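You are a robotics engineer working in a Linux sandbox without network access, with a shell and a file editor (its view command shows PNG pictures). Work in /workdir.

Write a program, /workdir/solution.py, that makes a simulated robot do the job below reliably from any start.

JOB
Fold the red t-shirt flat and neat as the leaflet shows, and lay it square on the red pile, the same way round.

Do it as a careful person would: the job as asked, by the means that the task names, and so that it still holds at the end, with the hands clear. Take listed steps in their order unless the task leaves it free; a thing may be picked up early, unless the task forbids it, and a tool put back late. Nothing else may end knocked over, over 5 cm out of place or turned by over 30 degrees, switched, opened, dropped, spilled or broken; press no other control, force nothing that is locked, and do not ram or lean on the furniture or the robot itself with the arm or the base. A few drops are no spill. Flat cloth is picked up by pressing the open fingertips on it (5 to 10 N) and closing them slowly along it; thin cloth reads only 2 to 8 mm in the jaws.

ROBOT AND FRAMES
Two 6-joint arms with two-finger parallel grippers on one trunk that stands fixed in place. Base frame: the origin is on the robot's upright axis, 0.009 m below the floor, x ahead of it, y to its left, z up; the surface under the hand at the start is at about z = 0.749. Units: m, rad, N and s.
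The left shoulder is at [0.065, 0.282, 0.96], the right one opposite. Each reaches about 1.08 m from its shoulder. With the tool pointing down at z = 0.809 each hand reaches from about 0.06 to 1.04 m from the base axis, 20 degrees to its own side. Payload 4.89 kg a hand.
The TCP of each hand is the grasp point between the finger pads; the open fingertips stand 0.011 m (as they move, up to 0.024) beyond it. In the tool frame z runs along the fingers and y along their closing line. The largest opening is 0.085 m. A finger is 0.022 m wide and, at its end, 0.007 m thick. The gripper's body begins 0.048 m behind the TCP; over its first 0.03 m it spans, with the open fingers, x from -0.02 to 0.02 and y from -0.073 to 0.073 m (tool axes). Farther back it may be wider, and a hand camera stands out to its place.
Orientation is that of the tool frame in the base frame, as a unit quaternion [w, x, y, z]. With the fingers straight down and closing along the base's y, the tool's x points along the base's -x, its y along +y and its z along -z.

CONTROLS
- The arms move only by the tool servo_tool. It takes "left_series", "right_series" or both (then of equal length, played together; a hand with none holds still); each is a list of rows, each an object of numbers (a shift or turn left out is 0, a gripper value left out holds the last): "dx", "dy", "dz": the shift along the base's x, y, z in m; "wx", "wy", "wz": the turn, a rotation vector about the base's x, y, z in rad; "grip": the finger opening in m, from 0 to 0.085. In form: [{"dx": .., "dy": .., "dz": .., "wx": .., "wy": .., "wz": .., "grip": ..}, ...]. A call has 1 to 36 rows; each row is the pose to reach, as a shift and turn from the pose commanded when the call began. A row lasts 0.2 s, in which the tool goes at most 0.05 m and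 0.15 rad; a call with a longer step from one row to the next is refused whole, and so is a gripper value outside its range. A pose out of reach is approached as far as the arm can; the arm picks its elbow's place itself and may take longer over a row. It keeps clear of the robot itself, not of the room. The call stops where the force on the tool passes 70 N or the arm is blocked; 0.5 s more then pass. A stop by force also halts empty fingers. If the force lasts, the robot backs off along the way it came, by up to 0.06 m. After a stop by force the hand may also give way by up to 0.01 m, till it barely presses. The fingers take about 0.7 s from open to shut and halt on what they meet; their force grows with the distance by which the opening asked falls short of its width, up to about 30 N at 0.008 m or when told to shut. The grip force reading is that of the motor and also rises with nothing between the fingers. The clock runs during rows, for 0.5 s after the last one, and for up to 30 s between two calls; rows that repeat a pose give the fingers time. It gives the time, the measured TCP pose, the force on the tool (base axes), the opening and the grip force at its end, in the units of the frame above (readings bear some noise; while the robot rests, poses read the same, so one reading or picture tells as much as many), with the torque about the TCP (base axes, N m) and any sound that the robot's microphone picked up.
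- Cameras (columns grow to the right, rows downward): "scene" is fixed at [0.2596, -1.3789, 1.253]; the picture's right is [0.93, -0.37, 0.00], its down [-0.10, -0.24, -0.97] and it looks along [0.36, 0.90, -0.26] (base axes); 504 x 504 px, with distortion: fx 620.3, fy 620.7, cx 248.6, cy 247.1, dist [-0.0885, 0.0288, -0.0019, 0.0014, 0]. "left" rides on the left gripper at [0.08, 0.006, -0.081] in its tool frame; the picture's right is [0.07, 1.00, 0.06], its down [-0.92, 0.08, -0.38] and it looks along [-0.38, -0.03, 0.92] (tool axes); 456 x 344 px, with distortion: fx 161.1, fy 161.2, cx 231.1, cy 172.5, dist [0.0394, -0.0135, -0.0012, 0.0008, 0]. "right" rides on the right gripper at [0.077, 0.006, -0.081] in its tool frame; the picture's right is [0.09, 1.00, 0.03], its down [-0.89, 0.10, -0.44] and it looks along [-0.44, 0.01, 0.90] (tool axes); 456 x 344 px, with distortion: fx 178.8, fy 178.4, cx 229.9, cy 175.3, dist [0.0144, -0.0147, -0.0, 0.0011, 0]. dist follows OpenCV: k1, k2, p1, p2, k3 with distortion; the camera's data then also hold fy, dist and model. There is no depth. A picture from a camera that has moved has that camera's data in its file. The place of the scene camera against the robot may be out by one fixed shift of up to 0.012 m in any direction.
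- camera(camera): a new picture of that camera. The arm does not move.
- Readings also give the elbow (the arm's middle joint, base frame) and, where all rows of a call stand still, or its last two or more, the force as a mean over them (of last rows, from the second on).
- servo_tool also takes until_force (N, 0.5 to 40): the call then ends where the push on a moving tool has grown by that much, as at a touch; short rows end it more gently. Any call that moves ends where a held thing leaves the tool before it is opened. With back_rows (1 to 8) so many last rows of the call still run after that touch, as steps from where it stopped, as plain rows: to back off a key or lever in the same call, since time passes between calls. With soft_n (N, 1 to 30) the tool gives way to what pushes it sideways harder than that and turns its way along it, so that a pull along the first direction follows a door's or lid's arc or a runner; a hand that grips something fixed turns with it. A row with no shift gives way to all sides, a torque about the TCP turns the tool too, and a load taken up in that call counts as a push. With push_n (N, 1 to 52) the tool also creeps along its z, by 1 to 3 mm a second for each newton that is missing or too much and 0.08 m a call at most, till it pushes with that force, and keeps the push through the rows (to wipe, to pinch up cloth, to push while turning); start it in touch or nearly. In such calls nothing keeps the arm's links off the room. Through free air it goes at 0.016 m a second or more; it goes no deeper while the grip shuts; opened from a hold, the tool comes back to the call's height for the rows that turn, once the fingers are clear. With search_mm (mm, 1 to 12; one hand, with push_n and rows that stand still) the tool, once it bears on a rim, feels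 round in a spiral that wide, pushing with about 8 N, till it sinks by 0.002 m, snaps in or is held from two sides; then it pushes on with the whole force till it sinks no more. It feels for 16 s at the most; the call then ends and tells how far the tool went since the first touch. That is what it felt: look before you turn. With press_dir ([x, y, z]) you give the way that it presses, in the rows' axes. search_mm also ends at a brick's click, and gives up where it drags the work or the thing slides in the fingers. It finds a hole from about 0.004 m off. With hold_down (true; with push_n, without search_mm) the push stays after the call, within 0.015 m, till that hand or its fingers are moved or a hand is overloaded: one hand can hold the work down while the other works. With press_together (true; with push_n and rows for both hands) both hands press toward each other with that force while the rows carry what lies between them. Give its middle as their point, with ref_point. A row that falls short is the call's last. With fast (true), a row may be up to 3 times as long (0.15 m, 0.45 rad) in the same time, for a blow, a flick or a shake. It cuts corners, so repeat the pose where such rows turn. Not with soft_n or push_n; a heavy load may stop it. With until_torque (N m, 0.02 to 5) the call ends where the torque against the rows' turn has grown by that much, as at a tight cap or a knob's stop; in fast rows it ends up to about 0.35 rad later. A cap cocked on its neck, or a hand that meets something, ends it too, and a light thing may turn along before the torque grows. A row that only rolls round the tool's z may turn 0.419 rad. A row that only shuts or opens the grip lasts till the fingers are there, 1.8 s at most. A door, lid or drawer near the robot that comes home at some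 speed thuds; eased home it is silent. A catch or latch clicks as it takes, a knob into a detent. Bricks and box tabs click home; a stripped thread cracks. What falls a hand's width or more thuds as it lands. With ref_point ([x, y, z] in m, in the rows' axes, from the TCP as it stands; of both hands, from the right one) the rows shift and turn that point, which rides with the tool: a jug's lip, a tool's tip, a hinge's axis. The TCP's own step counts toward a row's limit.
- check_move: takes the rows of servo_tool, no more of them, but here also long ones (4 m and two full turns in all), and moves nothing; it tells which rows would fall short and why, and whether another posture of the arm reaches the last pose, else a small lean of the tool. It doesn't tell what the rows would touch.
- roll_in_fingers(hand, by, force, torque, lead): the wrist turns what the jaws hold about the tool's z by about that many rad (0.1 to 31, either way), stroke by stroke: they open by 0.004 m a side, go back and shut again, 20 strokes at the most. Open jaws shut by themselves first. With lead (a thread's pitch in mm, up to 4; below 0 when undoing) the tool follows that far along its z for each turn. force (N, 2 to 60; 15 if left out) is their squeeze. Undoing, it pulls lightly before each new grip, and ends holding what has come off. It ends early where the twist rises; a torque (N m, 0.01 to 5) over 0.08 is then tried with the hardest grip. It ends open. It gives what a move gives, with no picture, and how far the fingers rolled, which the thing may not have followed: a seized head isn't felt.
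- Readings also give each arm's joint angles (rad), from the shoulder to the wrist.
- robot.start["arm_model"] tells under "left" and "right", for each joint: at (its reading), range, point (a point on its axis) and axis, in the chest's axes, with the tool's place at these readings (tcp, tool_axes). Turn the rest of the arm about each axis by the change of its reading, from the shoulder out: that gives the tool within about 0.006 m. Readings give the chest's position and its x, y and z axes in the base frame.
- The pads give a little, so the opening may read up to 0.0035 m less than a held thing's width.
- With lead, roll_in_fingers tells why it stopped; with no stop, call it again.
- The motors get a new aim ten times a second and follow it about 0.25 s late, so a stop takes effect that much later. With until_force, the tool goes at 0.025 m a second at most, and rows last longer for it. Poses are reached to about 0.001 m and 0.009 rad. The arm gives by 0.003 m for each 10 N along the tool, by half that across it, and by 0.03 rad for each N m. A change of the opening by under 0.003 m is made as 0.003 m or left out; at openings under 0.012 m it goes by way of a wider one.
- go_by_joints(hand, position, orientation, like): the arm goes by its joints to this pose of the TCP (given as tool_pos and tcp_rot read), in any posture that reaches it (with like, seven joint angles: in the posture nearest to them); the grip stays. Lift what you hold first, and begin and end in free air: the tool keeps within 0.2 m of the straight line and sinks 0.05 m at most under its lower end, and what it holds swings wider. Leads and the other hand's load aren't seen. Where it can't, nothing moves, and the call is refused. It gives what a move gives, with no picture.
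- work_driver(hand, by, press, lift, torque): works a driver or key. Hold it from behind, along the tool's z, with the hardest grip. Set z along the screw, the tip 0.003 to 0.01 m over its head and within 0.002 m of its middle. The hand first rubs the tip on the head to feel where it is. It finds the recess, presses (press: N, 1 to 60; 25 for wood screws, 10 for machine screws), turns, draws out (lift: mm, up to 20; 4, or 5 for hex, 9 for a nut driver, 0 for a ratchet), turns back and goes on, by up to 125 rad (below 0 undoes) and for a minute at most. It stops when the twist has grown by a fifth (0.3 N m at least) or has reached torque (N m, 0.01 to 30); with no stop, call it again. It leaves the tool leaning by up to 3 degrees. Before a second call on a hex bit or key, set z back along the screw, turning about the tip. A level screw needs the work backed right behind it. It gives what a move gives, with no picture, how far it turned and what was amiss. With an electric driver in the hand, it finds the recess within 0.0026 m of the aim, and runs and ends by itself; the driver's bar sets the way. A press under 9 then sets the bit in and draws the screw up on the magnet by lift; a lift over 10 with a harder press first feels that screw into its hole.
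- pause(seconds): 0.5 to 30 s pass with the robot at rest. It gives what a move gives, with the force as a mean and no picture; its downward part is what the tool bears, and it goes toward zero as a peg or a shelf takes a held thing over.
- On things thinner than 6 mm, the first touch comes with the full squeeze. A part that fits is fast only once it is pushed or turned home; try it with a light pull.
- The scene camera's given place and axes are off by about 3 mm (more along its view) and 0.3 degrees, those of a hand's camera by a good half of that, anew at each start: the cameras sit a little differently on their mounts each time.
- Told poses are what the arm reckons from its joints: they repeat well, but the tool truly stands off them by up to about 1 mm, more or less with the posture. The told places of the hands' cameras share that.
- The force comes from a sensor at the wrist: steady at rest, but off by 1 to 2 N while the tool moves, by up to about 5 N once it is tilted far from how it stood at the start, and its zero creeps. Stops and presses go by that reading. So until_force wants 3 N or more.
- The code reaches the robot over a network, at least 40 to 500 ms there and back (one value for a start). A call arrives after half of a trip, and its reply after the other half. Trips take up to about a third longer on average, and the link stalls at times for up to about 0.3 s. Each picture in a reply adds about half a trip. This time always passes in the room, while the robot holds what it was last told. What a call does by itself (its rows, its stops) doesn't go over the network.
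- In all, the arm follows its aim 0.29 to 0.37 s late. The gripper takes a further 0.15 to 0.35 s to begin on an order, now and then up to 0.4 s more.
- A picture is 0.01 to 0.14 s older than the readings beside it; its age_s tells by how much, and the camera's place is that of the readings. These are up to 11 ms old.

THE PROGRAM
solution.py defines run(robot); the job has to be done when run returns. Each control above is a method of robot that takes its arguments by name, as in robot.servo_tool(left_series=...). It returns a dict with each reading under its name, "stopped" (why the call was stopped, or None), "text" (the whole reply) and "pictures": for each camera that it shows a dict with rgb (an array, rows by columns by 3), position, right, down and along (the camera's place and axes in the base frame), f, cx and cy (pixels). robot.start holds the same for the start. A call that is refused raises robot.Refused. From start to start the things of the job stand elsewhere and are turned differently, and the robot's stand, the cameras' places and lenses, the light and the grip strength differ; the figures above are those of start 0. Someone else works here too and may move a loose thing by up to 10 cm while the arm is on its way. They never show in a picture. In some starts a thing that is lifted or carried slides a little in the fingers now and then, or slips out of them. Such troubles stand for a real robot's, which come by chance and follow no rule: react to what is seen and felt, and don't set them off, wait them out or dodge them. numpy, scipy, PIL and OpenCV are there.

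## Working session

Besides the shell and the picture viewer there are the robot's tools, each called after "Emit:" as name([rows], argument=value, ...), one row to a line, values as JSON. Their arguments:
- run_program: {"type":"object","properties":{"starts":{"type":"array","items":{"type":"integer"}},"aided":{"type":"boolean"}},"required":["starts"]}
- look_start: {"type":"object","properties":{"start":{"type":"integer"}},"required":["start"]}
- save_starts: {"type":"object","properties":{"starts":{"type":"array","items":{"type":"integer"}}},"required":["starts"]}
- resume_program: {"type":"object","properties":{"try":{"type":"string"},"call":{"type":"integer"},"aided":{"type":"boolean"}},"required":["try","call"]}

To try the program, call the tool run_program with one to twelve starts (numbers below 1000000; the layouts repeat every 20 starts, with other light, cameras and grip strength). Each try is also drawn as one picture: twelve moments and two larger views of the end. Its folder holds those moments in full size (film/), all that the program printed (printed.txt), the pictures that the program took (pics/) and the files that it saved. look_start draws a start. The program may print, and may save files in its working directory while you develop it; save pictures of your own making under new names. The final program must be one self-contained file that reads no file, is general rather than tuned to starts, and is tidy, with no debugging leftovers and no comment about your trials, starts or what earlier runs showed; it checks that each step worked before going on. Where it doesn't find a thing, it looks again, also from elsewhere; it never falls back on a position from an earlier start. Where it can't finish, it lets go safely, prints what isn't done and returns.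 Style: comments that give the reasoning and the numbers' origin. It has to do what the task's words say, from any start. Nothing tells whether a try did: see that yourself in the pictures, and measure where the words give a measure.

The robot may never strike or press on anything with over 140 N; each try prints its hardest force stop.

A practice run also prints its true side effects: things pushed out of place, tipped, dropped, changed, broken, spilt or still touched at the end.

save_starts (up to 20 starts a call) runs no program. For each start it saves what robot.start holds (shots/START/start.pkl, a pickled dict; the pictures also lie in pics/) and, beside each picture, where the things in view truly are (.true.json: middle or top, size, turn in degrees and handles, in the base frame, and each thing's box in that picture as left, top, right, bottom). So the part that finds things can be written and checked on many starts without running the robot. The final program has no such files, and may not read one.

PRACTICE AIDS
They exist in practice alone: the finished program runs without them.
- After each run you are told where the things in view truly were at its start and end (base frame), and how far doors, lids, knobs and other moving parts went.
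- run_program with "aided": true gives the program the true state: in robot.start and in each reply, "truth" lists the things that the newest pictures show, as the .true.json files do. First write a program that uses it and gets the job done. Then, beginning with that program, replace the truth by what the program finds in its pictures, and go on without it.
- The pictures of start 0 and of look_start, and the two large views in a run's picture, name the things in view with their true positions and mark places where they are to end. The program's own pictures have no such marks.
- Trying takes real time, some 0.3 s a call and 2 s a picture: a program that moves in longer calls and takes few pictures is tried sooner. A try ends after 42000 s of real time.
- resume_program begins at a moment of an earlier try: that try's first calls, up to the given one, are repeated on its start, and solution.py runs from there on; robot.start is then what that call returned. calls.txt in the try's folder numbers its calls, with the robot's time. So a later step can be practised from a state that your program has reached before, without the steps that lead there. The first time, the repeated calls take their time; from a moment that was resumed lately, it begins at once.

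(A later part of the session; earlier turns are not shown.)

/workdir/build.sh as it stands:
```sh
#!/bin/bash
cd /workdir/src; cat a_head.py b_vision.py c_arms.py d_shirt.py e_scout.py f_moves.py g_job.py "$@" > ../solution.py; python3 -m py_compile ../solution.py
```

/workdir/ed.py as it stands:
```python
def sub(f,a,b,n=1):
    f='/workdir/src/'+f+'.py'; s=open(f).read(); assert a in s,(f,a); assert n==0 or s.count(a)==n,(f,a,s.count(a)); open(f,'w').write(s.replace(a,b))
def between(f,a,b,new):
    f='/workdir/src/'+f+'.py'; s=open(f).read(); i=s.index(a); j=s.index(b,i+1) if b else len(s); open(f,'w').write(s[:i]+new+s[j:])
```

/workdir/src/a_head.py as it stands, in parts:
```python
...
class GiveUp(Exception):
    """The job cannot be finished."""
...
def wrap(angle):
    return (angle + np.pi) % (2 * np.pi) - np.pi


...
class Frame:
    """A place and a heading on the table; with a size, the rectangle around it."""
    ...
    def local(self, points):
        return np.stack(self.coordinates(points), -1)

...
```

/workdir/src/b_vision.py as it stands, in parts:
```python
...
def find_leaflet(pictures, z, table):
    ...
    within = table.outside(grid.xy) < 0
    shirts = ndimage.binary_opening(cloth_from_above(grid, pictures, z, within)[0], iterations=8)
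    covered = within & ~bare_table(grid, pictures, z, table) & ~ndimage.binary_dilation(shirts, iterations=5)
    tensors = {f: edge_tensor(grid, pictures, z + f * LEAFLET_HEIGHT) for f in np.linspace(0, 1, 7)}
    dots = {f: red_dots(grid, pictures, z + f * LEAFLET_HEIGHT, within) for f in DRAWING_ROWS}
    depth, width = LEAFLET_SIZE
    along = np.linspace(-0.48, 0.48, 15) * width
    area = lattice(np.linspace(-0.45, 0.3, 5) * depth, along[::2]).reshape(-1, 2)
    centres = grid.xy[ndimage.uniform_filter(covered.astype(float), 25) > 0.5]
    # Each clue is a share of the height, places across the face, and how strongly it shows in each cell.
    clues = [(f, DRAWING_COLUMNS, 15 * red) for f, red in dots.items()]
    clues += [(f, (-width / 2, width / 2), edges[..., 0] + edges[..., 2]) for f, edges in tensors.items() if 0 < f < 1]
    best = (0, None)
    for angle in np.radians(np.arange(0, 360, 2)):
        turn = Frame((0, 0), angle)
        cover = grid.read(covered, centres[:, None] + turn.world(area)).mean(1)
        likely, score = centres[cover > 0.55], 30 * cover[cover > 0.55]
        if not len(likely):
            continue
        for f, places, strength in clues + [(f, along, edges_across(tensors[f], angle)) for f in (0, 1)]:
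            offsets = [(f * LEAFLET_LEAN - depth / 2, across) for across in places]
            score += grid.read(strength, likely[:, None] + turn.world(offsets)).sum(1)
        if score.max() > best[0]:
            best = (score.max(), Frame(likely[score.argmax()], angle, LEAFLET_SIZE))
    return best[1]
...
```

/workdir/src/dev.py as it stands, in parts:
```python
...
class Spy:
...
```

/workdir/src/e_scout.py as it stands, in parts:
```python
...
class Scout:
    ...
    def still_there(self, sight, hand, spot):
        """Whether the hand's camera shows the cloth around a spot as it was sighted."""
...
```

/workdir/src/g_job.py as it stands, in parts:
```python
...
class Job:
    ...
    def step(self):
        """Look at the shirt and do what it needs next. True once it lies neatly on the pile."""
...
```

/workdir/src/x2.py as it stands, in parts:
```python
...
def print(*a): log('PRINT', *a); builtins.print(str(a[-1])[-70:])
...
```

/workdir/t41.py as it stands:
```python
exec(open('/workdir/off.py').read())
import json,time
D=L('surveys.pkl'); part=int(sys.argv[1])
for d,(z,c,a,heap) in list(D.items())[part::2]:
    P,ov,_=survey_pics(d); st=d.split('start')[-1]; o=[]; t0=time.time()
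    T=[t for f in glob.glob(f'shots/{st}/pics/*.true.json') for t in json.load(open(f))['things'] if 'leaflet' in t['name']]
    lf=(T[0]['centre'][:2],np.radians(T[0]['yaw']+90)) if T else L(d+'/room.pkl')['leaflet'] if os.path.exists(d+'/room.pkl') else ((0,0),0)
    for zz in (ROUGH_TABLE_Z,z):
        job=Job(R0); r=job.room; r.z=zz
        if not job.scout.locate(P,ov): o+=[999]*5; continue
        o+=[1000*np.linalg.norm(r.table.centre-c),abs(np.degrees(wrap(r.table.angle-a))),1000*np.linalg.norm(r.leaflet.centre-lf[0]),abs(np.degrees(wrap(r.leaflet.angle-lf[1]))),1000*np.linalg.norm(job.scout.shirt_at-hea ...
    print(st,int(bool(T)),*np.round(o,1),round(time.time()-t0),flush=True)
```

```bash
cd /workdir && python3 - <<'E'
from ed import *
sub('b_vision',"covered.astype(float), 25) > 0.5]","covered.astype(float), 45) > 0.25]")
sub('b_vision',"centres[cover > 0.55], 30 * cover[cover > 0.55]","centres[cover > 0.4], 30 * cover[cover > 0.4]")
E
export OMP_NUM_THREADS=1 OPENBLAS_NUM_THREADS=1; (timeout 560 python3 t41.py 0 > o41a.txt 2>&1 & timeout 560 python3 t41.py 1 > o41b.txt 2>&1; wait); python3 - <<'E'
import numpy as np
np.set_printoptions(suppress=True,linewidth=200,precision=1)
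A=np.vstack([np.loadtxt(f) for f in('/workdir/o41a.txt','/workdir/o41b.txt')]); print(len(A),A[:,1].sum()); print(np.percentile(A[A[:,1]>0],[50,90,100],axis=0)); print(A[(A[:,2:12]>[25,1.5,35,6,20,15,1,25,6,20]).any(1)&(A[:,4]<900)|(A[:,2]>900)|(A[:,7]>900)])
E
cat > src/x8.py <<'E'

def run(robot):
    spy = Spy(robot); job = Job(spy); r = job.room; T = {}; cam = spy.camera; out = []
    def camera(camera):
        a = cam(camera)
        for t in spy.all:
            if t['name'] not in T or t['centre'][2] > T[t['name']]['centre'][2]: T[t['name']] = t
        return a
    spy.camera = camera
    def check(sight, poses):
        out.append([bool(job.scout.still_there(sight, h, p[:2])) for h, p in poses.items()]); out.append(round(sight.area, 3)); raise GiveUp('hovered')
    job.scout.check_unmoved = check
    try: job.step()
    except (GiveUp, Setback) as e: out.append(str(e))
    for n, F in (('shirt leaflet', r.leaflet), ('folded red t-shirt', r.pile)):
        if n in T and F: t = T[n]; G = Frame(t['centre'][:2], np.radians(t['yaw'] + 90)); out.append([n[:4], *np.rint(G.local(F.centre) * 1000).astype(int).tolist(), round(np.degrees(wrap(F.angle - G.angle)))])
    builtins.print('PROBE', *out, 'z', round(1000 * (r.z - T['red t-shirt']['own_corners'][2][2])), 'h', round(1000 * r.pile_height), 'real', round(time.time() - spy.t0))
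E
./build.sh dev.py x2.py x8.py
```

```text
88 43.0
[[611.    1.    2.3   0.    4.2   1.    1.1   0.8   0.    4.1   1.    0.   10. ]
 [648.6   1.    6.6   0.3   7.6   2.    3.9   5.    0.3   7.9   1.    2.7  12. ]
 [655.    1.   12.4   0.5  12.8   3.    6.    5.3   0.5  12.8   2.    6.3  13. ]]
[[645.    0.    1.1   0.   24.2  11.    1.6   0.    0.   26.9  11.    0.    8. ]
 [607.    0.    4.1   0.3  27.8   0.    1.3   7.1   0.   28.6   0.    0.1   9. ]
 [406.    0.    4.4   0.   33.3   5.    1.6   0.    0.   35.4   5.    0.   10. ]
 [207.    0.    7.5   0.   32.2   0.    3.3   5.3   0.2  29.1   0.    0.    9. ]
 [ 39.    0.    0.8   0.3  56.3   7.5   0.8   3.2   0.8  54.1   7.5   0.    9. ]
 [ 19.    0.   11.5   0.3  29.6   0.    3.2   5.    0.   30.4   0.    0.1   9. ]]
```

Emit:
run_program(starts=[800,801,802,803,804,805,806,807,808,809,810,811], aided=true)

```text
start 800: the program ran to its end; ended at 82 s after 27 calls; force stops 0; side effects: none; picture: runs/055_start800/film.png
truly, at the start (base frame, m): red t-shirt middle [0.692, 0.063, 0.78], its own corners (two of the hem, then the upper outer ends) [[0.622, 0.102, 0.751], [0.674, 0.038, 0.754], [0.66, -0.017, 0.751], [0.66, 0.163, 0.751]], the middle of its top edge [0.782, 0.015, 0.759], 18% lying open; folded red t-shirt middle [0.683, -0.454, 0.802], turned -109.0 degrees; folded red t-shirt middle [0.683, -0.46, 0.781], turned -108.0 degrees; folded red t-shirt middle [0.69, -0.453, 0.76], turned -111.0 degrees
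truly, at the end (base frame, m): red t-shirt middle [0.692, 0.063, 0.78], its own corners (two of the hem, then the upper outer ends) [[0.622, 0.102, 0.751], [0.674, 0.038, 0.754], [0.66, -0.017, 0.751], [0.66, 0.163, 0.751]], the middle of its top edge [0.782, 0.015, 0.759], 18% lying open; folded red t-shirt middle [0.683, -0.454, 0.802], turned -109.0 degrees; folded red t-shirt middle [0.683, -0.46, 0.781], turned -108.0 degrees; folded red t-shirt middle [0.69, -0.453, 0.76], turned -111.0 degrees
PROBE [True, True] 0.029 hovered ['shir', 0, -3, 0] ['fold', -3, -3, 0] z -1 h 60 real 195

start 801: the program ran to its end; ended at 78 s after 27 calls; force stops 0; side effects: none; picture: runs/055_start801/film.png
truly, at the start (base frame, m): red t-shirt middle [0.685, -0.056, 0.772], its own corners (two of the hem, then the upper outer ends) [[0.608, -0.034, 0.744], [0.673, -0.084, 0.746], [0.671, -0.141, 0.743], [0.631, 0.035, 0.743]], the middle of its top edge [0.784, -0.082, 0.752], 18% lying open; folded red t-shirt middle [0.613, -0.433, 0.794], turned -81.0 degrees; folded red t-shirt middle [0.62, -0.434, 0.773], turned -80.0 degrees; folded red t-shirt middle [0.625, -0.427, 0.752], turned -83.0 degrees; shirt leaflet middle [0.971, -0.42, 0.875], turned -81.0 degrees
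truly, at the end (base frame, m): red t-shirt middle [0.685, -0.056, 0.772], its own corners (two of the hem, then the upper outer ends) [[0.608, -0.034, 0.744], [0.673, -0.084, 0.746], [0.671, -0.141, 0.743], [0.631, 0.035, 0.743]], the middle of its top edge [0.784, -0.082, 0.752], 18% lying open; folded red t-shirt middle [0.613, -0.433, 0.794], turned -81.0 degrees; folded red t-shirt middle [0.62, -0.434, 0.773], turned -80.0 degrees; folded red t-shirt middle [0.625, -0.427, 0.752], turned -83.0 degrees; shirt leaflet middle [0.971, -0.42, 0.875], turned -81.0 degrees
PROBE [True, True] 0.028 hovered ['shir', 1, 2, 1] ['fold', -1, 0, -2] z -1 h 60 real 174

start 802: the program ran to its end; ended at 89 s after 27 calls; force stops 0; side effects: none; picture: runs/055_start802/film.png
truly, at the start (base frame, m): red t-shirt middle [0.557, 0.053, 0.763], its own corners (two of the hem, then the upper outer ends) [[0.477, 0.062, 0.735], [0.55, 0.023, 0.737], [0.557, -0.034, 0.734], [0.489, 0.133, 0.734]], the middle of its top edge [0.658, 0.042, 0.742], 18% lying open; shirt leaflet middle [0.795, -0.409, 0.866], turned -91.0 degrees
truly, at the end (base frame, m): red t-shirt middle [0.557, 0.053, 0.763], its own corners (two of the hem, then the upper outer ends) [[0.477, 0.062, 0.735], [0.55, 0.023, 0.737], [0.557, -0.034, 0.734], [0.489, 0.133, 0.734]], the middle of its top edge [0.658, 0.042, 0.742], 18% lying open; shirt leaflet middle [0.795, -0.409, 0.866], turned -91.0 degrees
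PROBE [True, True] 0.029 hovered ['shir', 10, -3, 1] ['fold', -1, 0, 0] z -1 h 60 real 183

start 803: the program ran to its end; ended at 82 s after 27 calls; force stops 0; side effects: none; picture: runs/055_start803/film.png
truly, at the start (base frame, m): red t-shirt middle [0.813, -0.036, 0.775], its own corners (two of the hem, then the upper outer ends) [[0.741, -0.001, 0.746], [0.797, -0.062, 0.749], [0.786, -0.118, 0.746], [0.775, 0.062, 0.746]], the middle of its top edge [0.906, -0.078, 0.754], 18% lying open
truly, at the end (base frame, m): red t-shirt middle [0.813, -0.036, 0.775], its own corners (two of the hem, then the upper outer ends) [[0.741, -0.001, 0.746], [0.797, -0.062, 0.749], [0.786, -0.118, 0.746], [0.775, 0.062, 0.746]], the middle of its top edge [0.906, -0.078, 0.754], 18% lying open; folded red t-shirt middle [0.768, -0.514, 0.797], turned -78.0 degrees; folded red t-shirt middle [0.779, -0.507, 0.755], turned -80.0 degrees; folded red t-shirt middle [0.775, -0.514, 0.776], turned -77.0 degrees; shirt leaflet middle [1.064, -0.472, 0.877], turned -87.0 degrees
PROBE [True, True] 0.028 hovered ['shir', 2, -1, 1] ['fold', 3, 1, -1] z -1 h 60 real 166

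start 804: the program ran to its end; ended at 81 s after 27 calls; force stops 0; side effects: none; picture: runs/055_start804/film.png
truly, at the start (base frame, m): red t-shirt middle [0.583, -0.032, 0.775], its own corners (two of the hem, then the upper outer ends) [[0.506, -0.01, 0.746], [0.571, -0.06, 0.749], [0.569, -0.117, 0.746], [0.529, 0.059, 0.746]], the middle of its top edge [0.682, -0.058, 0.754], 17% lying open; folded red t-shirt middle [0.522, -0.444, 0.796], turned -60.0 degrees; folded red t-shirt middle [0.528, -0.449, 0.776], turned -59.0 degrees; folded red t-shirt middle [0.53, -0.441, 0.755], turned -62.0 degrees
truly, at the end (base frame, m): red t-shirt middle [0.583, -0.032, 0.775], its own corners (two of the hem, then the upper outer ends) [[0.506, -0.01, 0.746], [0.571, -0.06, 0.749], [0.569, -0.117, 0.746], [0.529, 0.059, 0.746]], the middle of its top edge [0.682, -0.058, 0.754], 17% lying open; folded red t-shirt middle [0.522, -0.444, 0.796], turned -60.0 degrees; folded red t-shirt middle [0.528, -0.449, 0.776], turned -59.0 degrees; folded red t-shirt middle [0.53, -0.441, 0.755], turned -62.0 degrees; shirt leaflet middle [0.858, -0.415, 0.877], turned -83.0 degrees
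PROBE [True, True] 0.028 hovered ['shir', 6, -1, 1] ['fold', -1, -3, -1] z -2 h 60 real 199

start 805: the program ran to its end; ended at 75 s after 27 calls; force stops 0; side effects: none; picture: runs/055_start805/film.png
truly, at the start (base frame, m): red t-shirt middle [0.678, 0.024, 0.762], its own corners (two of the hem, then the upper outer ends) [[0.6, 0.046, 0.733], [0.666, -0.004, 0.736], [0.665, -0.061, 0.733], [0.624, 0.114, 0.733]], the middle of its top edge [0.777, -0.002, 0.741], 18% lying open; folded red t-shirt middle [0.621, -0.402, 0.784], turned -122.0 degrees; folded red t-shirt middle [0.62, -0.405, 0.763], turned -121.0 degrees; folded red t-shirt middle [0.628, -0.403, 0.742], turned -123.0 degrees
truly, at the end (base frame, m): red t-shirt middle [0.678, 0.024, 0.762], its own corners (two of the hem, then the upper outer ends) [[0.6, 0.046, 0.733], [0.666, -0.004, 0.736], [0.665, -0.061, 0.733], [0.624, 0.114, 0.733]], the middle of its top edge [0.777, -0.002, 0.741], 18% lying open; folded red t-shirt middle [0.621, -0.402, 0.784], turned -122.0 degrees; folded red t-shirt middle [0.62, -0.405, 0.763], turned -121.0 degrees; folded red t-shirt middle [0.628, -0.403, 0.742], turned -123.0 degrees
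PROBE [True, True] 0.029 hovered ['shir', 16, -6, 0] ['fold', 3, -1, -2] z 0 h 58 real 179

start 806: the program ran to its end; ended at 85 s after 27 calls; force stops 0; side effects: none; picture: runs/055_start806/film.png
truly, at the start (base frame, m): red t-shirt middle [0.69, -0.044, 0.768], its own corners (two of the hem, then the upper outer ends) [[0.629, 0.009, 0.74], [0.667, -0.065, 0.743], [0.641, -0.116, 0.739], [0.679, 0.061, 0.739]], the middle of its top edge [0.768, -0.109, 0.748], 18% lying open; folded red t-shirt middle [0.602, -0.466, 0.79], turned -103.0 degrees; folded red t-shirt middle [0.603, -0.481, 0.769], turned -102.0 degrees; folded red t-shirt middle [0.61, -0.477, 0.749], turned -104.0 degrees
truly, at the end (base frame, m): red t-shirt middle [0.69, -0.044, 0.768], its own corners (two of the hem, then the upper outer ends) [[0.629, 0.009, 0.74], [0.667, -0.065, 0.743], [0.641, -0.116, 0.739], [0.679, 0.061, 0.739]], the middle of its top edge [0.768, -0.109, 0.748], 18% lying open; folded red t-shirt middle [0.602, -0.466, 0.79], turned -103.0 degrees; folded red t-shirt middle [0.603, -0.481, 0.769], turned -102.0 degrees; folded red t-shirt middle [0.61, -0.477, 0.749], turned -104.0 degrees; shirt leaflet middle [0.925, -0.469, 0.871], turned -90.0 degrees
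PROBE [True, True] 0.029 hovered ['shir', 1, 4, 0] ['fold', 0, -1, 0] z 0 h 60 real 183

start 807: the program ran to its end; ended at 79 s after 27 calls; force stops 0; side effects: none; picture: runs/055_start807/film.png
truly, at the start (base frame, m): red t-shirt middle [0.853, -0.213, 0.766], its own corners (two of the hem, then the upper outer ends) [[0.82, -0.14, 0.737], [0.824, -0.223, 0.74], [0.779, -0.258, 0.737], [0.887, -0.114, 0.737]], the middle of its top edge [0.896, -0.306, 0.745], 18% lying open; folded red t-shirt middle [0.529, -0.576, 0.788], turned -113.0 degrees; folded red t-shirt middle [0.533, -0.582, 0.767], turned -112.0 degrees; folded red t-shirt middle [0.542, -0.577, 0.746], turned -115.0 degrees
truly, at the end (base frame, m): red t-shirt middle [0.853, -0.213, 0.766], its own corners (two of the hem, then the upper outer ends) [[0.82, -0.14, 0.737], [0.824, -0.223, 0.74], [0.779, -0.258, 0.737], [0.887, -0.114, 0.737]], the middle of its top edge [0.896, -0.306, 0.745], 18% lying open; folded red t-shirt middle [0.529, -0.576, 0.788], turned -113.0 degrees; folded red t-shirt middle [0.542, -0.577, 0.746], turned -115.0 degrees; folded red t-shirt middle [0.533, -0.582, 0.767], turned -112.0 degrees
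PROBE [True, True] 0.029 hovered ['shir', 3, 0, 0] ['fold', 0, -1, -2] z -2 h 62 real 136

start 808: the program ran to its end; ended at 79 s after 27 calls; force stops 0; side effects: none; picture: runs/055_start808/film.png
truly, at the start (base frame, m): red t-shirt middle [0.624, 0.07, 0.764], its own corners (two of the hem, then the upper outer ends) [[0.544, 0.059, 0.736], [0.625, 0.039, 0.739], [0.646, -0.014, 0.736], [0.539, 0.131, 0.736]], the middle of its top edge [0.725, 0.085, 0.744], 18% lying open; folded red t-shirt middle [0.632, -0.452, 0.786], turned -72.0 degrees
truly, at the end (base frame, m): red t-shirt middle [0.624, 0.07, 0.764], its own corners (two of the hem, then the upper outer ends) [[0.544, 0.059, 0.736], [0.625, 0.039, 0.739], [0.646, -0.014, 0.736], [0.539, 0.131, 0.736]], the middle of its top edge [0.725, 0.085, 0.744], 18% lying open; shirt leaflet middle [0.913, -0.302, 0.867], turned -91.0 degrees
PROBE [True, True] 0.03 hovered ['shir', 3, -7, -1] ['fold', -2, -1, 0] z -1 h 60 real 176

start 809: the program ran to its end; ended at 85 s after 27 calls; force stops 0; side effects: none; picture: runs/055_start809/film.png
truly, at the start (base frame, m): red t-shirt middle [0.68, -0.042, 0.777], its own corners (two of the hem, then the upper outer ends) [[0.614, 0.004, 0.748], [0.66, -0.065, 0.751], [0.639, -0.119, 0.748], [0.659, 0.06, 0.748]], the middle of its top edge [0.765, -0.1, 0.756], 18% lying open; folded red t-shirt middle [0.554, -0.467, 0.799], turned -108.0 degrees; folded red t-shirt middle [0.554, -0.482, 0.778], turned -107.0 degrees; folded red t-shirt middle [0.561, -0.476, 0.757], turned -110.0 degrees
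truly, at the end (base frame, m): red t-shirt middle [0.68, -0.042, 0.777], its own corners (two of the hem, then the upper outer ends) [[0.614, 0.004, 0.748], [0.66, -0.065, 0.751], [0.639, -0.119, 0.748], [0.659, 0.06, 0.748]], the middle of its top edge [0.765, -0.1, 0.756], 18% lying open; folded red t-shirt middle [0.554, -0.467, 0.799], turned -108.0 degrees; folded red t-shirt middle [0.554, -0.482, 0.778], turned -107.0 degrees; folded red t-shirt middle [0.561, -0.476, 0.757], turned -110.0 degrees; shirt leaflet middle [0.885, -0.444, 0.88], turned -86.0 degrees
PROBE [True, True] 0.029 hovered ['shir', 6, 0, 0] ['fold', 1, 0, 0] z -1 h 62 real 194

start 810: the program ran to its end; ended at 89 s after 27 calls; force stops 0; side effects: none; picture: runs/055_start810/film.png
truly, at the start (base frame, m): red t-shirt middle [0.592, 0.119, 0.776], its own corners (two of the hem, then the upper outer ends) [[0.513, 0.138, 0.747], [0.581, 0.09, 0.75], [0.581, 0.033, 0.747], [0.535, 0.207, 0.747]], the middle of its top edge [0.691, 0.097, 0.755], 18% lying open; folded red t-shirt middle [0.51, -0.225, 0.798], turned -121.0 degrees; folded red t-shirt middle [0.508, -0.229, 0.777], turned -120.0 degrees; folded red t-shirt middle [0.516, -0.226, 0.756], turned -122.0 degrees; shirt leaflet middle [0.82, -0.272, 0.879], turned -92.0 degrees
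truly, at the end (base frame, m): red t-shirt middle [0.592, 0.119, 0.776], its own corners (two of the hem, then the upper outer ends) [[0.513, 0.138, 0.747], [0.581, 0.09, 0.75], [0.581, 0.033, 0.747], [0.535, 0.207, 0.747]], the middle of its top edge [0.691, 0.097, 0.755], 18% lying open; folded red t-shirt middle [0.51, -0.225, 0.798], turned -121.0 degrees; folded red t-shirt middle [0.508, -0.229, 0.777], turned -120.0 degrees; folded red t-shirt middle [0.516, -0.226, 0.756], turned -122.0 degrees; shirt leaflet middle [0.82, -0.272, 0.879], turned -92.0 degrees
PROBE [True, True] 0.029 hovered ['shir', -1, -1, -2] ['fold', 0, -3, -1] z -1 h 59 real 177

start 811: the program ran to its end; ended at 75 s after 27 calls; force stops 0; side effects: none; picture: runs/055_start811/film.png
truly, at the start (base frame, m): red t-shirt middle [0.734, -0.043, 0.78], its own corners (two of the hem, then the upper outer ends) [[0.661, -0.008, 0.751], [0.717, -0.068, 0.754], [0.706, -0.124, 0.751], [0.696, 0.056, 0.751]], the middle of its top edge [0.826, -0.086, 0.759], 18% lying open; folded red t-shirt middle [0.667, -0.524, 0.802], turned -79.0 degrees
truly, at the end (base frame, m): red t-shirt middle [0.734, -0.043, 0.78], its own corners (two of the hem, then the upper outer ends) [[0.661, -0.008, 0.751], [0.717, -0.068, 0.754], [0.706, -0.124, 0.751], [0.696, 0.056, 0.751]], the middle of its top edge [0.826, -0.086, 0.759], 18% lying open; shirt leaflet middle [0.971, -0.459, 0.882], turned -91.0 degrees; folded red t-shirt middle [0.667, -0.524, 0.802], turned -79.0 degrees; folded red t-shirt middle [0.678, -0.517, 0.76], turned -80.0 degrees; folded red t-shirt middle [0.673, -0.525, 0.781], turned -78.0 degrees
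PROBE [True, True] 0.028 hovered ['shir', 4, 0, 1] ['fold', 1, 1, -1] z -1 h 60 real 168
```

```bash
cd /workdir && ./build.sh && wc solution.py && awk 'length>120' solution.py | head; grep -n -E "open\(|pickle|truth|TRACE|np\.save|imwrite" solution.py | head; python3 -c "import solution"; diff final_v1.py solution.py | wc -l
```

```text
  2223  14146 116575 solution.py
124
```

```bash
cd /workdir && diff final_v1.py solution.py; cat mockall.sh
```

```text
21c21,23
< ROUGH_TABLE_Z = 0.745          # the task's figure; good to 15 mm, so it is then felt
---
> DRAWING_ROWS = (0.41, 0.77)    # its six red drawings: shares of its height, and places across
> DRAWING_COLUMNS = (-0.133, 0, 0.133)
> ROUGH_TABLE_Z = 0.74           # the task's height over the floor; the robot's stand varies, so it is then felt
184c186,190
<     """Where the pizza print is: its hue lies 15 to 35 degrees from the cloth's toward yellow."""
---
>     """Where the pizza print is: its hue lies 15 degrees or more from the cloth's toward yellow.
> 
>     Brightly lit cheese is too pale to count as cloth. It leaves holes as the lettering does, but
>     their hue lies 45 degrees from the cloth's, and the lettering's 25 at most.
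>     """
187c193,198
<     return ndimage.binary_opening(on_cloth & (hue > np.median(hue[on_cloth]) + 11))
---
>     hue -= np.median(hue[on_cloth])
>     found, cheese = on_cloth & (hue > 11), (green > 1.1 * blue) & (hue > 35)
>     for hole in blobs(ndimage.binary_fill_holes(on_cloth) & ~on_cloth, 10):
>         if cheese[hole].mean() > 0.6:
>             found |= hole
>     return ndimage.binary_opening(found)
247a259,275
> def grey_slopes(grid, pictures, z, on_table):
>     """Which way the colour turns into the grey around a point on the table, as a mean over the
>     pictures. A full step counts twice as much as an edge, since few other things have that grey."""
>     near = np.linalg.norm(grid.xy - on_table, axis=-1) < 0.3
>     total, count = np.zeros(grid.xy.shape, np.float32), np.zeros(near.shape)
>     for picture in pictures:
>         colours, shown = grid.draw(picture, z)
>         if (shown & near).sum() > 500:
>             level = np.log(cv2.GaussianBlur(balanced(colours, shown & near), (0, 0), 1.0))
>             # Shadows change the brightness far more than the tint.
>             grey = np.exp(-(np.ptp(level, axis=-1) / 0.1) ** 2 - (level.mean(-1) / 0.5) ** 2)
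>             shown = ndimage.binary_erosion(shown, iterations=7)
>             total += 12.5 * np.dstack(np.gradient(cv2.GaussianBlur(grey, (0, 0), 2.5))[::-1]) * shown[..., None]
>             count += shown
>     return total / np.maximum(count, 2)[..., None]
> 
> 
249c277,278
<     """The table's rectangle: of those around a point on it, the one with most edge under its rim.
---
>     """The table's rectangle: of those around a point on it, the one whose rim best follows the
>     edges and the end of its grey.
254c283
<     tensor = edge_tensor(grid, pictures, z)
---
>     clues = np.dstack([edge_tensor(grid, pictures, z), grey_slopes(grid, pictures, z, on_table)]).astype(np.float32)
262,266c291,297
<         across = edges_across(grid.read(tensor, frame.world(cells)), angle)
<         long_rim = ndimage.uniform_filter1d(across, 2 * wide, axis=1) * wide
<         short_rim = -ndimage.uniform_filter1d(across, 2 * deep, axis=0) * deep
<         score = (np.roll(long_rim, deep, 0) + np.roll(long_rim, -deep, 0)
<                  + np.roll(short_rim, wide, 1) + np.roll(short_rim, -wide, 1)) * around_point
---
>         turned_clues = grid.read(clues, frame.world(cells))
>         across, slopes = edges_across(turned_clues, angle), turned_clues[..., 3:] @ frame.axes.T
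>         score = 0
>         for side in (1, -1):
>             long_rim = ndimage.uniform_filter1d(side * slopes[..., 0] + across, 2 * wide, axis=1) * wide
>             short_rim = ndimage.uniform_filter1d(side * slopes[..., 1] - across, 2 * deep, axis=0) * deep
>             score += (np.roll(long_rim, side * deep, 0) + np.roll(short_rim, side * wide, 1)) * around_point
290a322,333
> def red_dots(grid, pictures, z, within):
>     """Where the pictures agree on a red patch some 3 cm wide at height z; wide ones count nothing."""
>     total, count = np.zeros((2, *within.shape))
>     for picture in pictures:
>         colours, shown = grid.draw(picture, z)
>         if (shown & within).sum() > 500:
>             total += cloth(balanced(colours, shown & within)) & shown
>             count += shown
>     red = total / np.maximum(count, 2)
>     return cv2.GaussianBlur(red, (0, 0), 0.01 / grid.cell) - cv2.GaussianBlur(red, (0, 0), 0.03 / grid.cell)
> 
> 
295c338
<     then fix it.
---
>     and the drawings on that then fix it.
301,302c344,345
<     levels = np.linspace(0, 1, 7)
<     tensors = [edge_tensor(grid, pictures, z + f * LEAFLET_HEIGHT) for f in levels]
---
>     tensors = {f: edge_tensor(grid, pictures, z + f * LEAFLET_HEIGHT) for f in np.linspace(0, 1, 7)}
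>     dots = {f: red_dots(grid, pictures, z + f * LEAFLET_HEIGHT, within) for f in DRAWING_ROWS}
306c349,352
<     centres = grid.xy[ndimage.uniform_filter(covered.astype(float), 25) > 0.7]
---
>     centres = grid.xy[ndimage.uniform_filter(covered.astype(float), 45) > 0.25]
>     # Each clue is a share of the height, places across the face, and how strongly it shows in each cell.
>     clues = [(f, DRAWING_COLUMNS, 15 * red) for f, red in dots.items()]
>     clues += [(f, (-width / 2, width / 2), edges[..., 0] + edges[..., 2]) for f, edges in tensors.items() if 0 < f < 1]
308c354
<     for angle in np.radians(np.arange(0, 360, 2.5)):
---
>     for angle in np.radians(np.arange(0, 360, 2)):
311c357
<         likely, score = centres[cover > 0.75], 30 * cover[cover > 0.75]
---
>         likely, score = centres[cover > 0.4], 30 * cover[cover > 0.4]
314,319c360,361
<         for f, tensor in zip(levels, tensors):
<             back = f * LEAFLET_LEAN - depth / 2
<             if f in (0, 1):
<                 offsets, strength = [(back, a) for a in along], edges_across(tensor, angle)
<             else:
<                 offsets, strength = [(back, -width / 2), (back, width / 2)], tensor[..., 0] + tensor[..., 2]
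---
>         for f, places, strength in clues + [(f, along, edges_across(tensors[f], angle)) for f in (0, 1)]:
>             offsets = [(f * LEAFLET_LEAN - depth / 2, across) for across in places]
1907c1949
< DRAWING = dict(pressed=range(3), turns=(0, 0.7, -0.7))
---
> PILE_SLIDE = dict(pressed=range(3), turns=(0, 0.7, -0.7))
1976c2018
<         plan = self.planner.demand(self.drawing_tracks(goal), **DRAWING)
---
>         plan = self.planner.demand(self.drawing_tracks(goal), **PILE_SLIDE)
1999c2041
<         cost, _, goal = planner.best(options, self.drawing_tracks, **DRAWING)
---
>         cost, _, goal = planner.best(options, self.drawing_tracks, **PILE_SLIDE)
export OMP_NUM_THREADS=1 OPENBLAS_NUM_THREADS=1; cd /workdir
echo "$@" | xargs -n1 -P2 sh -c 'timeout 500 python3 mock.py $0 > mk/$0.out 2>&1'
for i in "$@"; do tail -3 mk/$i.out | cut -c1-200; echo '   ' $(grep '>>' mk/m_start$i/log.txt | cut -d' ' -f2 | cut -c1-9) $(grep -m1 '^fit' mk/m_start$i/log.txt|cut -c18-); grep -h 'Trying\|Not done' mk/m_start$i/log.txt | sort | uniq -c | head -3|cut -c1-150; done
```

```bash
cd /workdir && cp solution.py final_v2.py && rm -rf src_bak13 && cp -r src src_bak13 && md5sum solution.py
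```

```text
5f0838c8ac5604ee0433fe33127ffd80  solution.py
```

Emit:
run_program(starts=[658,659,660,661,662,663,664,665,666,667,668,669])

```text
start 658: the program ran to its end; ended at 1081 s after 359 calls; force stops 0; side effects: none; picture: runs/056_start658/film.png
truly, at the start (base frame, m): red t-shirt middle [0.912, -0.069, 0.78], its own corners (two of the hem, then the upper outer ends) [[0.878, 0.004, 0.751], [0.883, -0.079, 0.754], [0.839, -0.115, 0.751], [0.945, 0.031, 0.751]], the middle of its top edge [0.957, -0.161, 0.759], 18% lying open; folded red t-shirt middle [0.48, -0.313, 0.802], turned -141.0 degrees; folded red t-shirt middle [0.475, -0.32, 0.781], turned -140.0 degrees; folded red t-shirt middle [0.482, -0.322, 0.76], turned -143.0 degrees; shirt leaflet middle [0.745, -0.518, 0.882], turned -137.0 degrees
truly, at the end (base frame, m): red t-shirt middle [0.476, -0.309, 0.828], its own corners (two of the hem, then the upper outer ends) [[0.631, -0.328, 0.813], [0.495, -0.423, 0.822], [0.5, -0.351, 0.819], [0.484, -0.359, 0.84]], the middle of its top edge [0.546, -0.394, 0.814], 27% lying open; folded red t-shirt middle [0.481, -0.313, 0.802], turned -141.0 degrees; folded red t-shirt middle [0.476, -0.321, 0.781], turned -140.0 degrees; folded red t-shirt middle [0.481, -0.322, 0.76], turned -143.0 degrees; shirt leaflet middle [0.745, -0.518, 0.882], turned -137.0 degrees
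On the pile: the print is 4 mm off the middle, the cloth juts out by 24 mm.
Trying again: a hand has no cloth in it
Trying again: stopped in row 32 (left hand): the held thing left the tool; the commanded pose is now the measured one
On the pile: the print is 7 mm off the middle, the cloth juts out by 13 mm.
The shirt lies folded on the pile.

start 659: the program ran to its end; ended at 388 s after 132 calls; force stops 0; side effects: none; picture: runs/056_start659/film.png
truly, at the start (base frame, m): red t-shirt middle [0.674, -0.036, 0.766], its own corners (two of the hem, then the upper outer ends) [[0.615, 0.019, 0.737], [0.65, -0.056, 0.74], [0.623, -0.106, 0.737], [0.667, 0.069, 0.737]], the middle of its top edge [0.75, -0.104, 0.745], 18% lying open; folded red t-shirt middle [0.584, -0.587, 0.788], turned -76.0 degrees; folded red t-shirt middle [0.59, -0.592, 0.767], turned -75.0 degrees; folded red t-shirt middle [0.595, -0.582, 0.746], turned -78.0 degrees
truly, at the end (base frame, m): red t-shirt middle [0.569, -0.593, 0.812], its own corners (two of the hem, then the upper outer ends) [[0.685, -0.518, 0.796], [0.669, -0.621, 0.818], [0.608, -0.555, 0.822], [0.576, -0.582, 0.803]], the middle of its top edge [0.69, -0.582, 0.804], 28% lying open; folded red t-shirt middle [0.577, -0.592, 0.788], turned -81.0 degrees; folded red t-shirt middle [0.584, -0.593, 0.767], turned -80.0 degrees; folded red t-shirt middle [0.588, -0.579, 0.746], turned -82.0 degrees
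On the pile: the print is 6 mm off the middle, the cloth juts out by 6 mm.
The shirt lies folded on the pile.

start 660: the program ran to its end; ended at 301 s after 116 calls; force stops 0; side effects: none; picture: runs/056_start660/film.png
truly, at the start (base frame, m): red t-shirt middle [0.588, 0.102, 0.762], its own corners (two of the hem, then the upper outer ends) [[0.517, 0.141, 0.734], [0.57, 0.077, 0.737], [0.555, 0.022, 0.734], [0.555, 0.202, 0.734]], the middle of its top edge [0.678, 0.054, 0.742], 18% lying open; folded red t-shirt middle [0.578, -0.414, 0.784], turned -109.0 degrees
truly, at the end (base frame, m): red t-shirt middle [0.575, -0.414, 0.809], its own corners (two of the hem, then the upper outer ends) [[0.692, -0.42, 0.796], [0.671, -0.501, 0.809], [0.625, -0.387, 0.806], [0.626, -0.415, 0.821]], the middle of its top edge [0.687, -0.464, 0.803], 27% lying open; folded red t-shirt middle [0.578, -0.414, 0.784], turned -109.0 degrees; folded red t-shirt middle [0.578, -0.42, 0.764], turned -108.0 degrees; folded red t-shirt middle [0.585, -0.414, 0.743], turned -111.0 degrees
On the pile: the print is 10 mm off the middle, the cloth juts out by 4 mm.
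The shirt lies folded on the pile.

start 661: the program ran to its end; ended at 433 s after 131 calls; force stops 0; side effects: none; picture: runs/056_start661/film.png
truly, at the start (base frame, m): red t-shirt middle [0.685, -0.056, 0.761], its own corners (two of the hem, then the upper outer ends) [[0.608, -0.034, 0.732], [0.673, -0.084, 0.735], [0.671, -0.141, 0.732], [0.631, 0.035, 0.732]], the middle of its top edge [0.784, -0.082, 0.74], 18% lying open; folded red t-shirt middle [0.613, -0.433, 0.783], turned -81.0 degrees; folded red t-shirt middle [0.62, -0.434, 0.762], turned -80.0 degrees; folded red t-shirt middle [0.625, -0.427, 0.741], turned -83.0 degrees
truly, at the end (base frame, m): red t-shirt middle [0.616, -0.431, 0.81], its own corners (two of the hem, then the upper outer ends) [[0.709, -0.359, 0.797], [0.717, -0.47, 0.802], [0.632, -0.487, 0.803], [0.66, -0.439, 0.803]], the middle of its top edge [0.731, -0.406, 0.791], 26% lying open; folded red t-shirt middle [0.613, -0.433, 0.783], turned -81.0 degrees; folded red t-shirt middle [0.62, -0.434, 0.762], turned -80.0 degrees; folded red t-shirt middle [0.625, -0.427, 0.741], turned -83.0 degrees
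On the pile: the print is 1 mm off the middle, the cloth juts out by 12 mm.
The shirt lies folded on the pile.

start 662: the program ran to its end; ended at 301 s after 116 calls; force stops 0; side effects: none; picture: runs/056_start662/film.png
truly, at the start (base frame, m): red t-shirt middle [0.557, 0.053, 0.769], its own corners (two of the hem, then the upper outer ends) [[0.477, 0.062, 0.741], [0.55, 0.023, 0.743], [0.557, -0.034, 0.74], [0.489, 0.133, 0.74]], the middle of its top edge [0.658, 0.042, 0.749], 18% lying open; shirt leaflet middle [0.795, -0.409, 0.872], turned -91.0 degrees
truly, at the end (base frame, m): red t-shirt middle [0.493, -0.554, 0.817], its own corners (two of the hem, then the upper outer ends) [[0.597, -0.518, 0.804], [0.593, -0.62, 0.815], [0.524, -0.561, 0.823], [0.554, -0.587, 0.817]], the middle of its top edge [0.61, -0.579, 0.812], 26% lying open; folded red t-shirt middle [0.5, -0.547, 0.791], turned -99.0 degrees; folded red t-shirt middle [0.501, -0.56, 0.77], turned -98.0 degrees; folded red t-shirt middle [0.507, -0.556, 0.75], turned -100.0 degrees
On the pile: the print is 13 mm off the middle, the cloth juts out by 3 mm.
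The shirt lies folded on the pile.

start 663: the program ran to its end; ended at 328 s after 116 calls; force stops 0; side effects: none; picture: runs/056_start663/film.png
truly, at the start (base frame, m): red t-shirt middle [0.663, 0.012, 0.766], its own corners (two of the hem, then the upper outer ends) [[0.59, 0.046, 0.737], [0.646, -0.014, 0.74], [0.635, -0.07, 0.737], [0.624, 0.11, 0.737]], the middle of its top edge [0.755, -0.03, 0.745], 18% lying open; folded red t-shirt middle [0.618, -0.466, 0.788], turned -78.0 degrees; folded red t-shirt middle [0.624, -0.466, 0.767], turned -77.0 degrees; folded red t-shirt middle [0.629, -0.459, 0.746], turned -80.0 degrees; shirt leaflet middle [0.913, -0.425, 0.868], turned -87.0 degrees
truly, at the end (base frame, m): red t-shirt middle [0.613, -0.467, 0.812], its own corners (two of the hem, then the upper outer ends) [[0.734, -0.407, 0.81], [0.71, -0.493, 0.826], [0.648, -0.436, 0.809], [0.668, -0.491, 0.823]], the middle of its top edge [0.73, -0.432, 0.818], 27% lying open; folded red t-shirt middle [0.618, -0.466, 0.788], turned -78.0 degrees; folded red t-shirt middle [0.624, -0.466, 0.767], turned -77.0 degrees; folded red t-shirt middle [0.629, -0.459, 0.746], turned -80.0 degrees
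On the pile: the print is 4 mm off the middle, the cloth juts out by 5 mm.
The shirt lies folded on the pile.

start 664: the program ran to its end; ended at 325 s after 119 calls; force stops 0; side effects: none; picture: runs/056_start664/film.png
truly, at the start (base frame, m): red t-shirt middle [0.583, -0.032, 0.768], its own corners (two of the hem, then the upper outer ends) [[0.506, -0.01, 0.739], [0.571, -0.06, 0.742], [0.569, -0.117, 0.739], [0.529, 0.059, 0.739]], the middle of its top edge [0.682, -0.058, 0.747], 17% lying open; folded red t-shirt middle [0.522, -0.444, 0.79], turned -60.0 degrees; folded red t-shirt middle [0.528, -0.449, 0.769], turned -59.0 degrees; shirt leaflet middle [0.858, -0.415, 0.871], turned -83.0 degrees; folded red t-shirt middle [0.53, -0.441, 0.748], turned -62.0 degrees
truly, at the end (base frame, m): red t-shirt middle [0.515, -0.448, 0.813], its own corners (two of the hem, then the upper outer ends) [[0.601, -0.364, 0.809], [0.626, -0.441, 0.823], [0.525, -0.392, 0.819], [0.56, -0.478, 0.814]], the middle of its top edge [0.627, -0.391, 0.811], 27% lying open; folded red t-shirt middle [0.522, -0.444, 0.79], turned -60.0 degrees; folded red t-shirt middle [0.528, -0.449, 0.769], turned -59.0 degrees; folded red t-shirt middle [0.53, -0.441, 0.748], turned -62.0 degrees
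On the pile: the print is 1 mm off the middle, the cloth juts out by 7 mm.
The shirt lies folded on the pile.

start 665: the program ran to its end; ended at 374 s after 134 calls; force stops 0; side effects: none; picture: runs/056_start665/film.png
truly, at the start (base frame, m): red t-shirt middle [0.678, 0.024, 0.776], its own corners (two of the hem, then the upper outer ends) [[0.6, 0.046, 0.748], [0.666, -0.004, 0.75], [0.665, -0.061, 0.747], [0.624, 0.114, 0.747]], the middle of its top edge [0.777, -0.002, 0.756], 18% lying open; folded red t-shirt middle [0.621, -0.402, 0.798], turned -122.0 degrees; folded red t-shirt middle [0.62, -0.405, 0.777], turned -121.0 degrees; folded red t-shirt middle [0.628, -0.403, 0.757], turned -123.0 degrees
truly, at the end (base frame, m): red t-shirt middle [0.617, -0.398, 0.821], its own corners (two of the hem, then the upper outer ends) [[0.75, -0.434, 0.809], [0.678, -0.507, 0.819], [0.675, -0.405, 0.824], [0.618, -0.439, 0.817]], the middle of its top edge [0.711, -0.472, 0.813], 27% lying open; folded red t-shirt middle [0.62, -0.408, 0.798], turned -125.0 degrees; folded red t-shirt middle [0.619, -0.412, 0.777], turned -124.0 degrees; folded red t-shirt middle [0.627, -0.408, 0.757], turned -126.0 degrees
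On the pile: the print is 1 mm off the middle, the cloth juts out by 4 mm.
The shirt lies folded on the pile.

start 666: the program ran to its end; ended at 409 s after 131 calls; force stops 0; side effects: none; picture: runs/056_start666/film.png
truly, at the start (base frame, m): red t-shirt middle [0.69, -0.044, 0.769], its own corners (two of the hem, then the upper outer ends) [[0.629, 0.009, 0.74], [0.667, -0.065, 0.743], [0.642, -0.116, 0.74], [0.679, 0.061, 0.74]], the middle of its top edge [0.768, -0.109, 0.748], 18% lying open; folded red t-shirt middle [0.603, -0.466, 0.79], turned -103.0 degrees; folded red t-shirt middle [0.603, -0.481, 0.77], turned -102.0 degrees; folded red t-shirt middle [0.61, -0.477, 0.749], turned -104.0 degrees; shirt leaflet middle [0.925, -0.469, 0.871], turned -90.0 degrees
truly, at the end (base frame, m): red t-shirt middle [0.592, -0.465, 0.813], its own corners (two of the hem, then the upper outer ends) [[0.745, -0.446, 0.805], [0.704, -0.553, 0.813], [0.599, -0.427, 0.818], [0.584, -0.503, 0.813]], the middle of its top edge [0.705, -0.473, 0.807], 28% lying open; folded red t-shirt middle [0.603, -0.466, 0.79], turned -103.0 degrees; folded red t-shirt middle [0.603, -0.481, 0.77], turned -102.0 degrees; folded red t-shirt middle [0.61, -0.477, 0.749], turned -104.0 degrees
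On the pile: the print is 8 mm off the middle, the cloth juts out by 8 mm.
The shirt lies folded on the pile.

start 667: the program ran to its end; ended at 131 s after 47 calls; force stops 0; side effects: cs shirt on the floor; picture: runs/056_start667/film.png
truly, at the start (base frame, m): red t-shirt middle [1.04, 0.087, 0.771], its own corners (two of the hem, then the upper outer ends) [[1.007, 0.16, 0.742], [1.01, 0.078, 0.745], [0.966, 0.042, 0.742], [1.074, 0.186, 0.742]], the middle of its top edge [1.083, -0.006, 0.75], 18% lying open; folded red t-shirt middle [0.716, -0.276, 0.793], turned -113.0 degrees; folded red t-shirt middle [0.72, -0.282, 0.772], turned -112.0 degrees; folded red t-shirt middle [0.729, -0.277, 0.751], turned -115.0 degrees
truly, at the end (base frame, m): red t-shirt middle [0.276, -0.056, 0.022], its own corners (two of the hem, then the upper outer ends) [[0.249, -0.062, 0.002], [0.244, 0.084, 0.008], [0.279, 0.122, 0.009], [0.255, -0.218, 0.007]], the middle of its top edge [0.206, 0.003, 0.055], 28% lying open
Trying again: stopped in row 26 (right hand): the held thing left the tool; the commanded pose is now the measured one
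Not done: folding the shirt and laying it on the pile (the shirt is neither on the table nor on the pile).

start 668: the program ran to its end; ended at 367 s after 117 calls; force stops 0; side effects: none; picture: runs/056_start668/film.png
truly, at the start (base frame, m): red t-shirt middle [0.624, 0.07, 0.77], its own corners (two of the hem, then the upper outer ends) [[0.544, 0.059, 0.742], [0.625, 0.039, 0.745], [0.646, -0.014, 0.742], [0.539, 0.131, 0.742]], the middle of its top edge [0.725, 0.085, 0.75], 18% lying open; folded red t-shirt middle [0.632, -0.452, 0.792], turned -72.0 degrees; folded red t-shirt middle [0.639, -0.453, 0.772], turned -71.0 degrees; folded red t-shirt middle [0.643, -0.444, 0.751], turned -74.0 degrees
truly, at the end (base frame, m): red t-shirt middle [0.626, -0.452, 0.818], its own corners (two of the hem, then the upper outer ends) [[0.732, -0.371, 0.805], [0.738, -0.46, 0.811], [0.679, -0.426, 0.82], [0.614, -0.454, 0.808]], the middle of its top edge [0.74, -0.403, 0.805], 26% lying open; folded red t-shirt middle [0.632, -0.452, 0.792], turned -72.0 degrees; folded red t-shirt middle [0.639, -0.454, 0.772], turned -71.0 degrees; folded red t-shirt middle [0.643, -0.444, 0.751], turned -74.0 degrees
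On the pile: the print is 13 mm off the middle, the cloth juts out by 3 mm.
The shirt lies folded on the pile.

start 669: the program ran to its end; ended at 355 s after 130 calls; force stops 0; side effects: none; picture: runs/056_start669/film.png
truly, at the start (base frame, m): red t-shirt middle [0.675, -0.092, 0.772], its own corners (two of the hem, then the upper outer ends) [[0.609, -0.046, 0.743], [0.655, -0.115, 0.746], [0.634, -0.168, 0.743], [0.654, 0.011, 0.743]], the middle of its top edge [0.76, -0.15, 0.751], 18% lying open; folded red t-shirt middle [0.549, -0.517, 0.794], turned -108.0 degrees; folded red t-shirt middle [0.549, -0.532, 0.773], turned -107.0 degrees; folded red t-shirt middle [0.556, -0.526, 0.752], turned -110.0 degrees; shirt leaflet middle [0.88, -0.494, 0.875], turned -86.0 degrees
truly, at the end (base frame, m): red t-shirt middle [0.534, -0.512, 0.818], its own corners (two of the hem, then the upper outer ends) [[0.66, -0.531, 0.811], [0.62, -0.617, 0.814], [0.547, -0.559, 0.815], [0.555, -0.514, 0.811]], the middle of its top edge [0.635, -0.568, 0.814], 26% lying open; folded red t-shirt middle [0.541, -0.515, 0.794], turned -115.0 degrees; folded red t-shirt middle [0.54, -0.526, 0.773], turned -114.0 degrees; folded red t-shirt middle [0.551, -0.516, 0.752], turned -116.0 degrees
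On the pile: the print is 15 mm off the middle, the cloth juts out by 0 mm.
The shirt lies folded on the pile.
```

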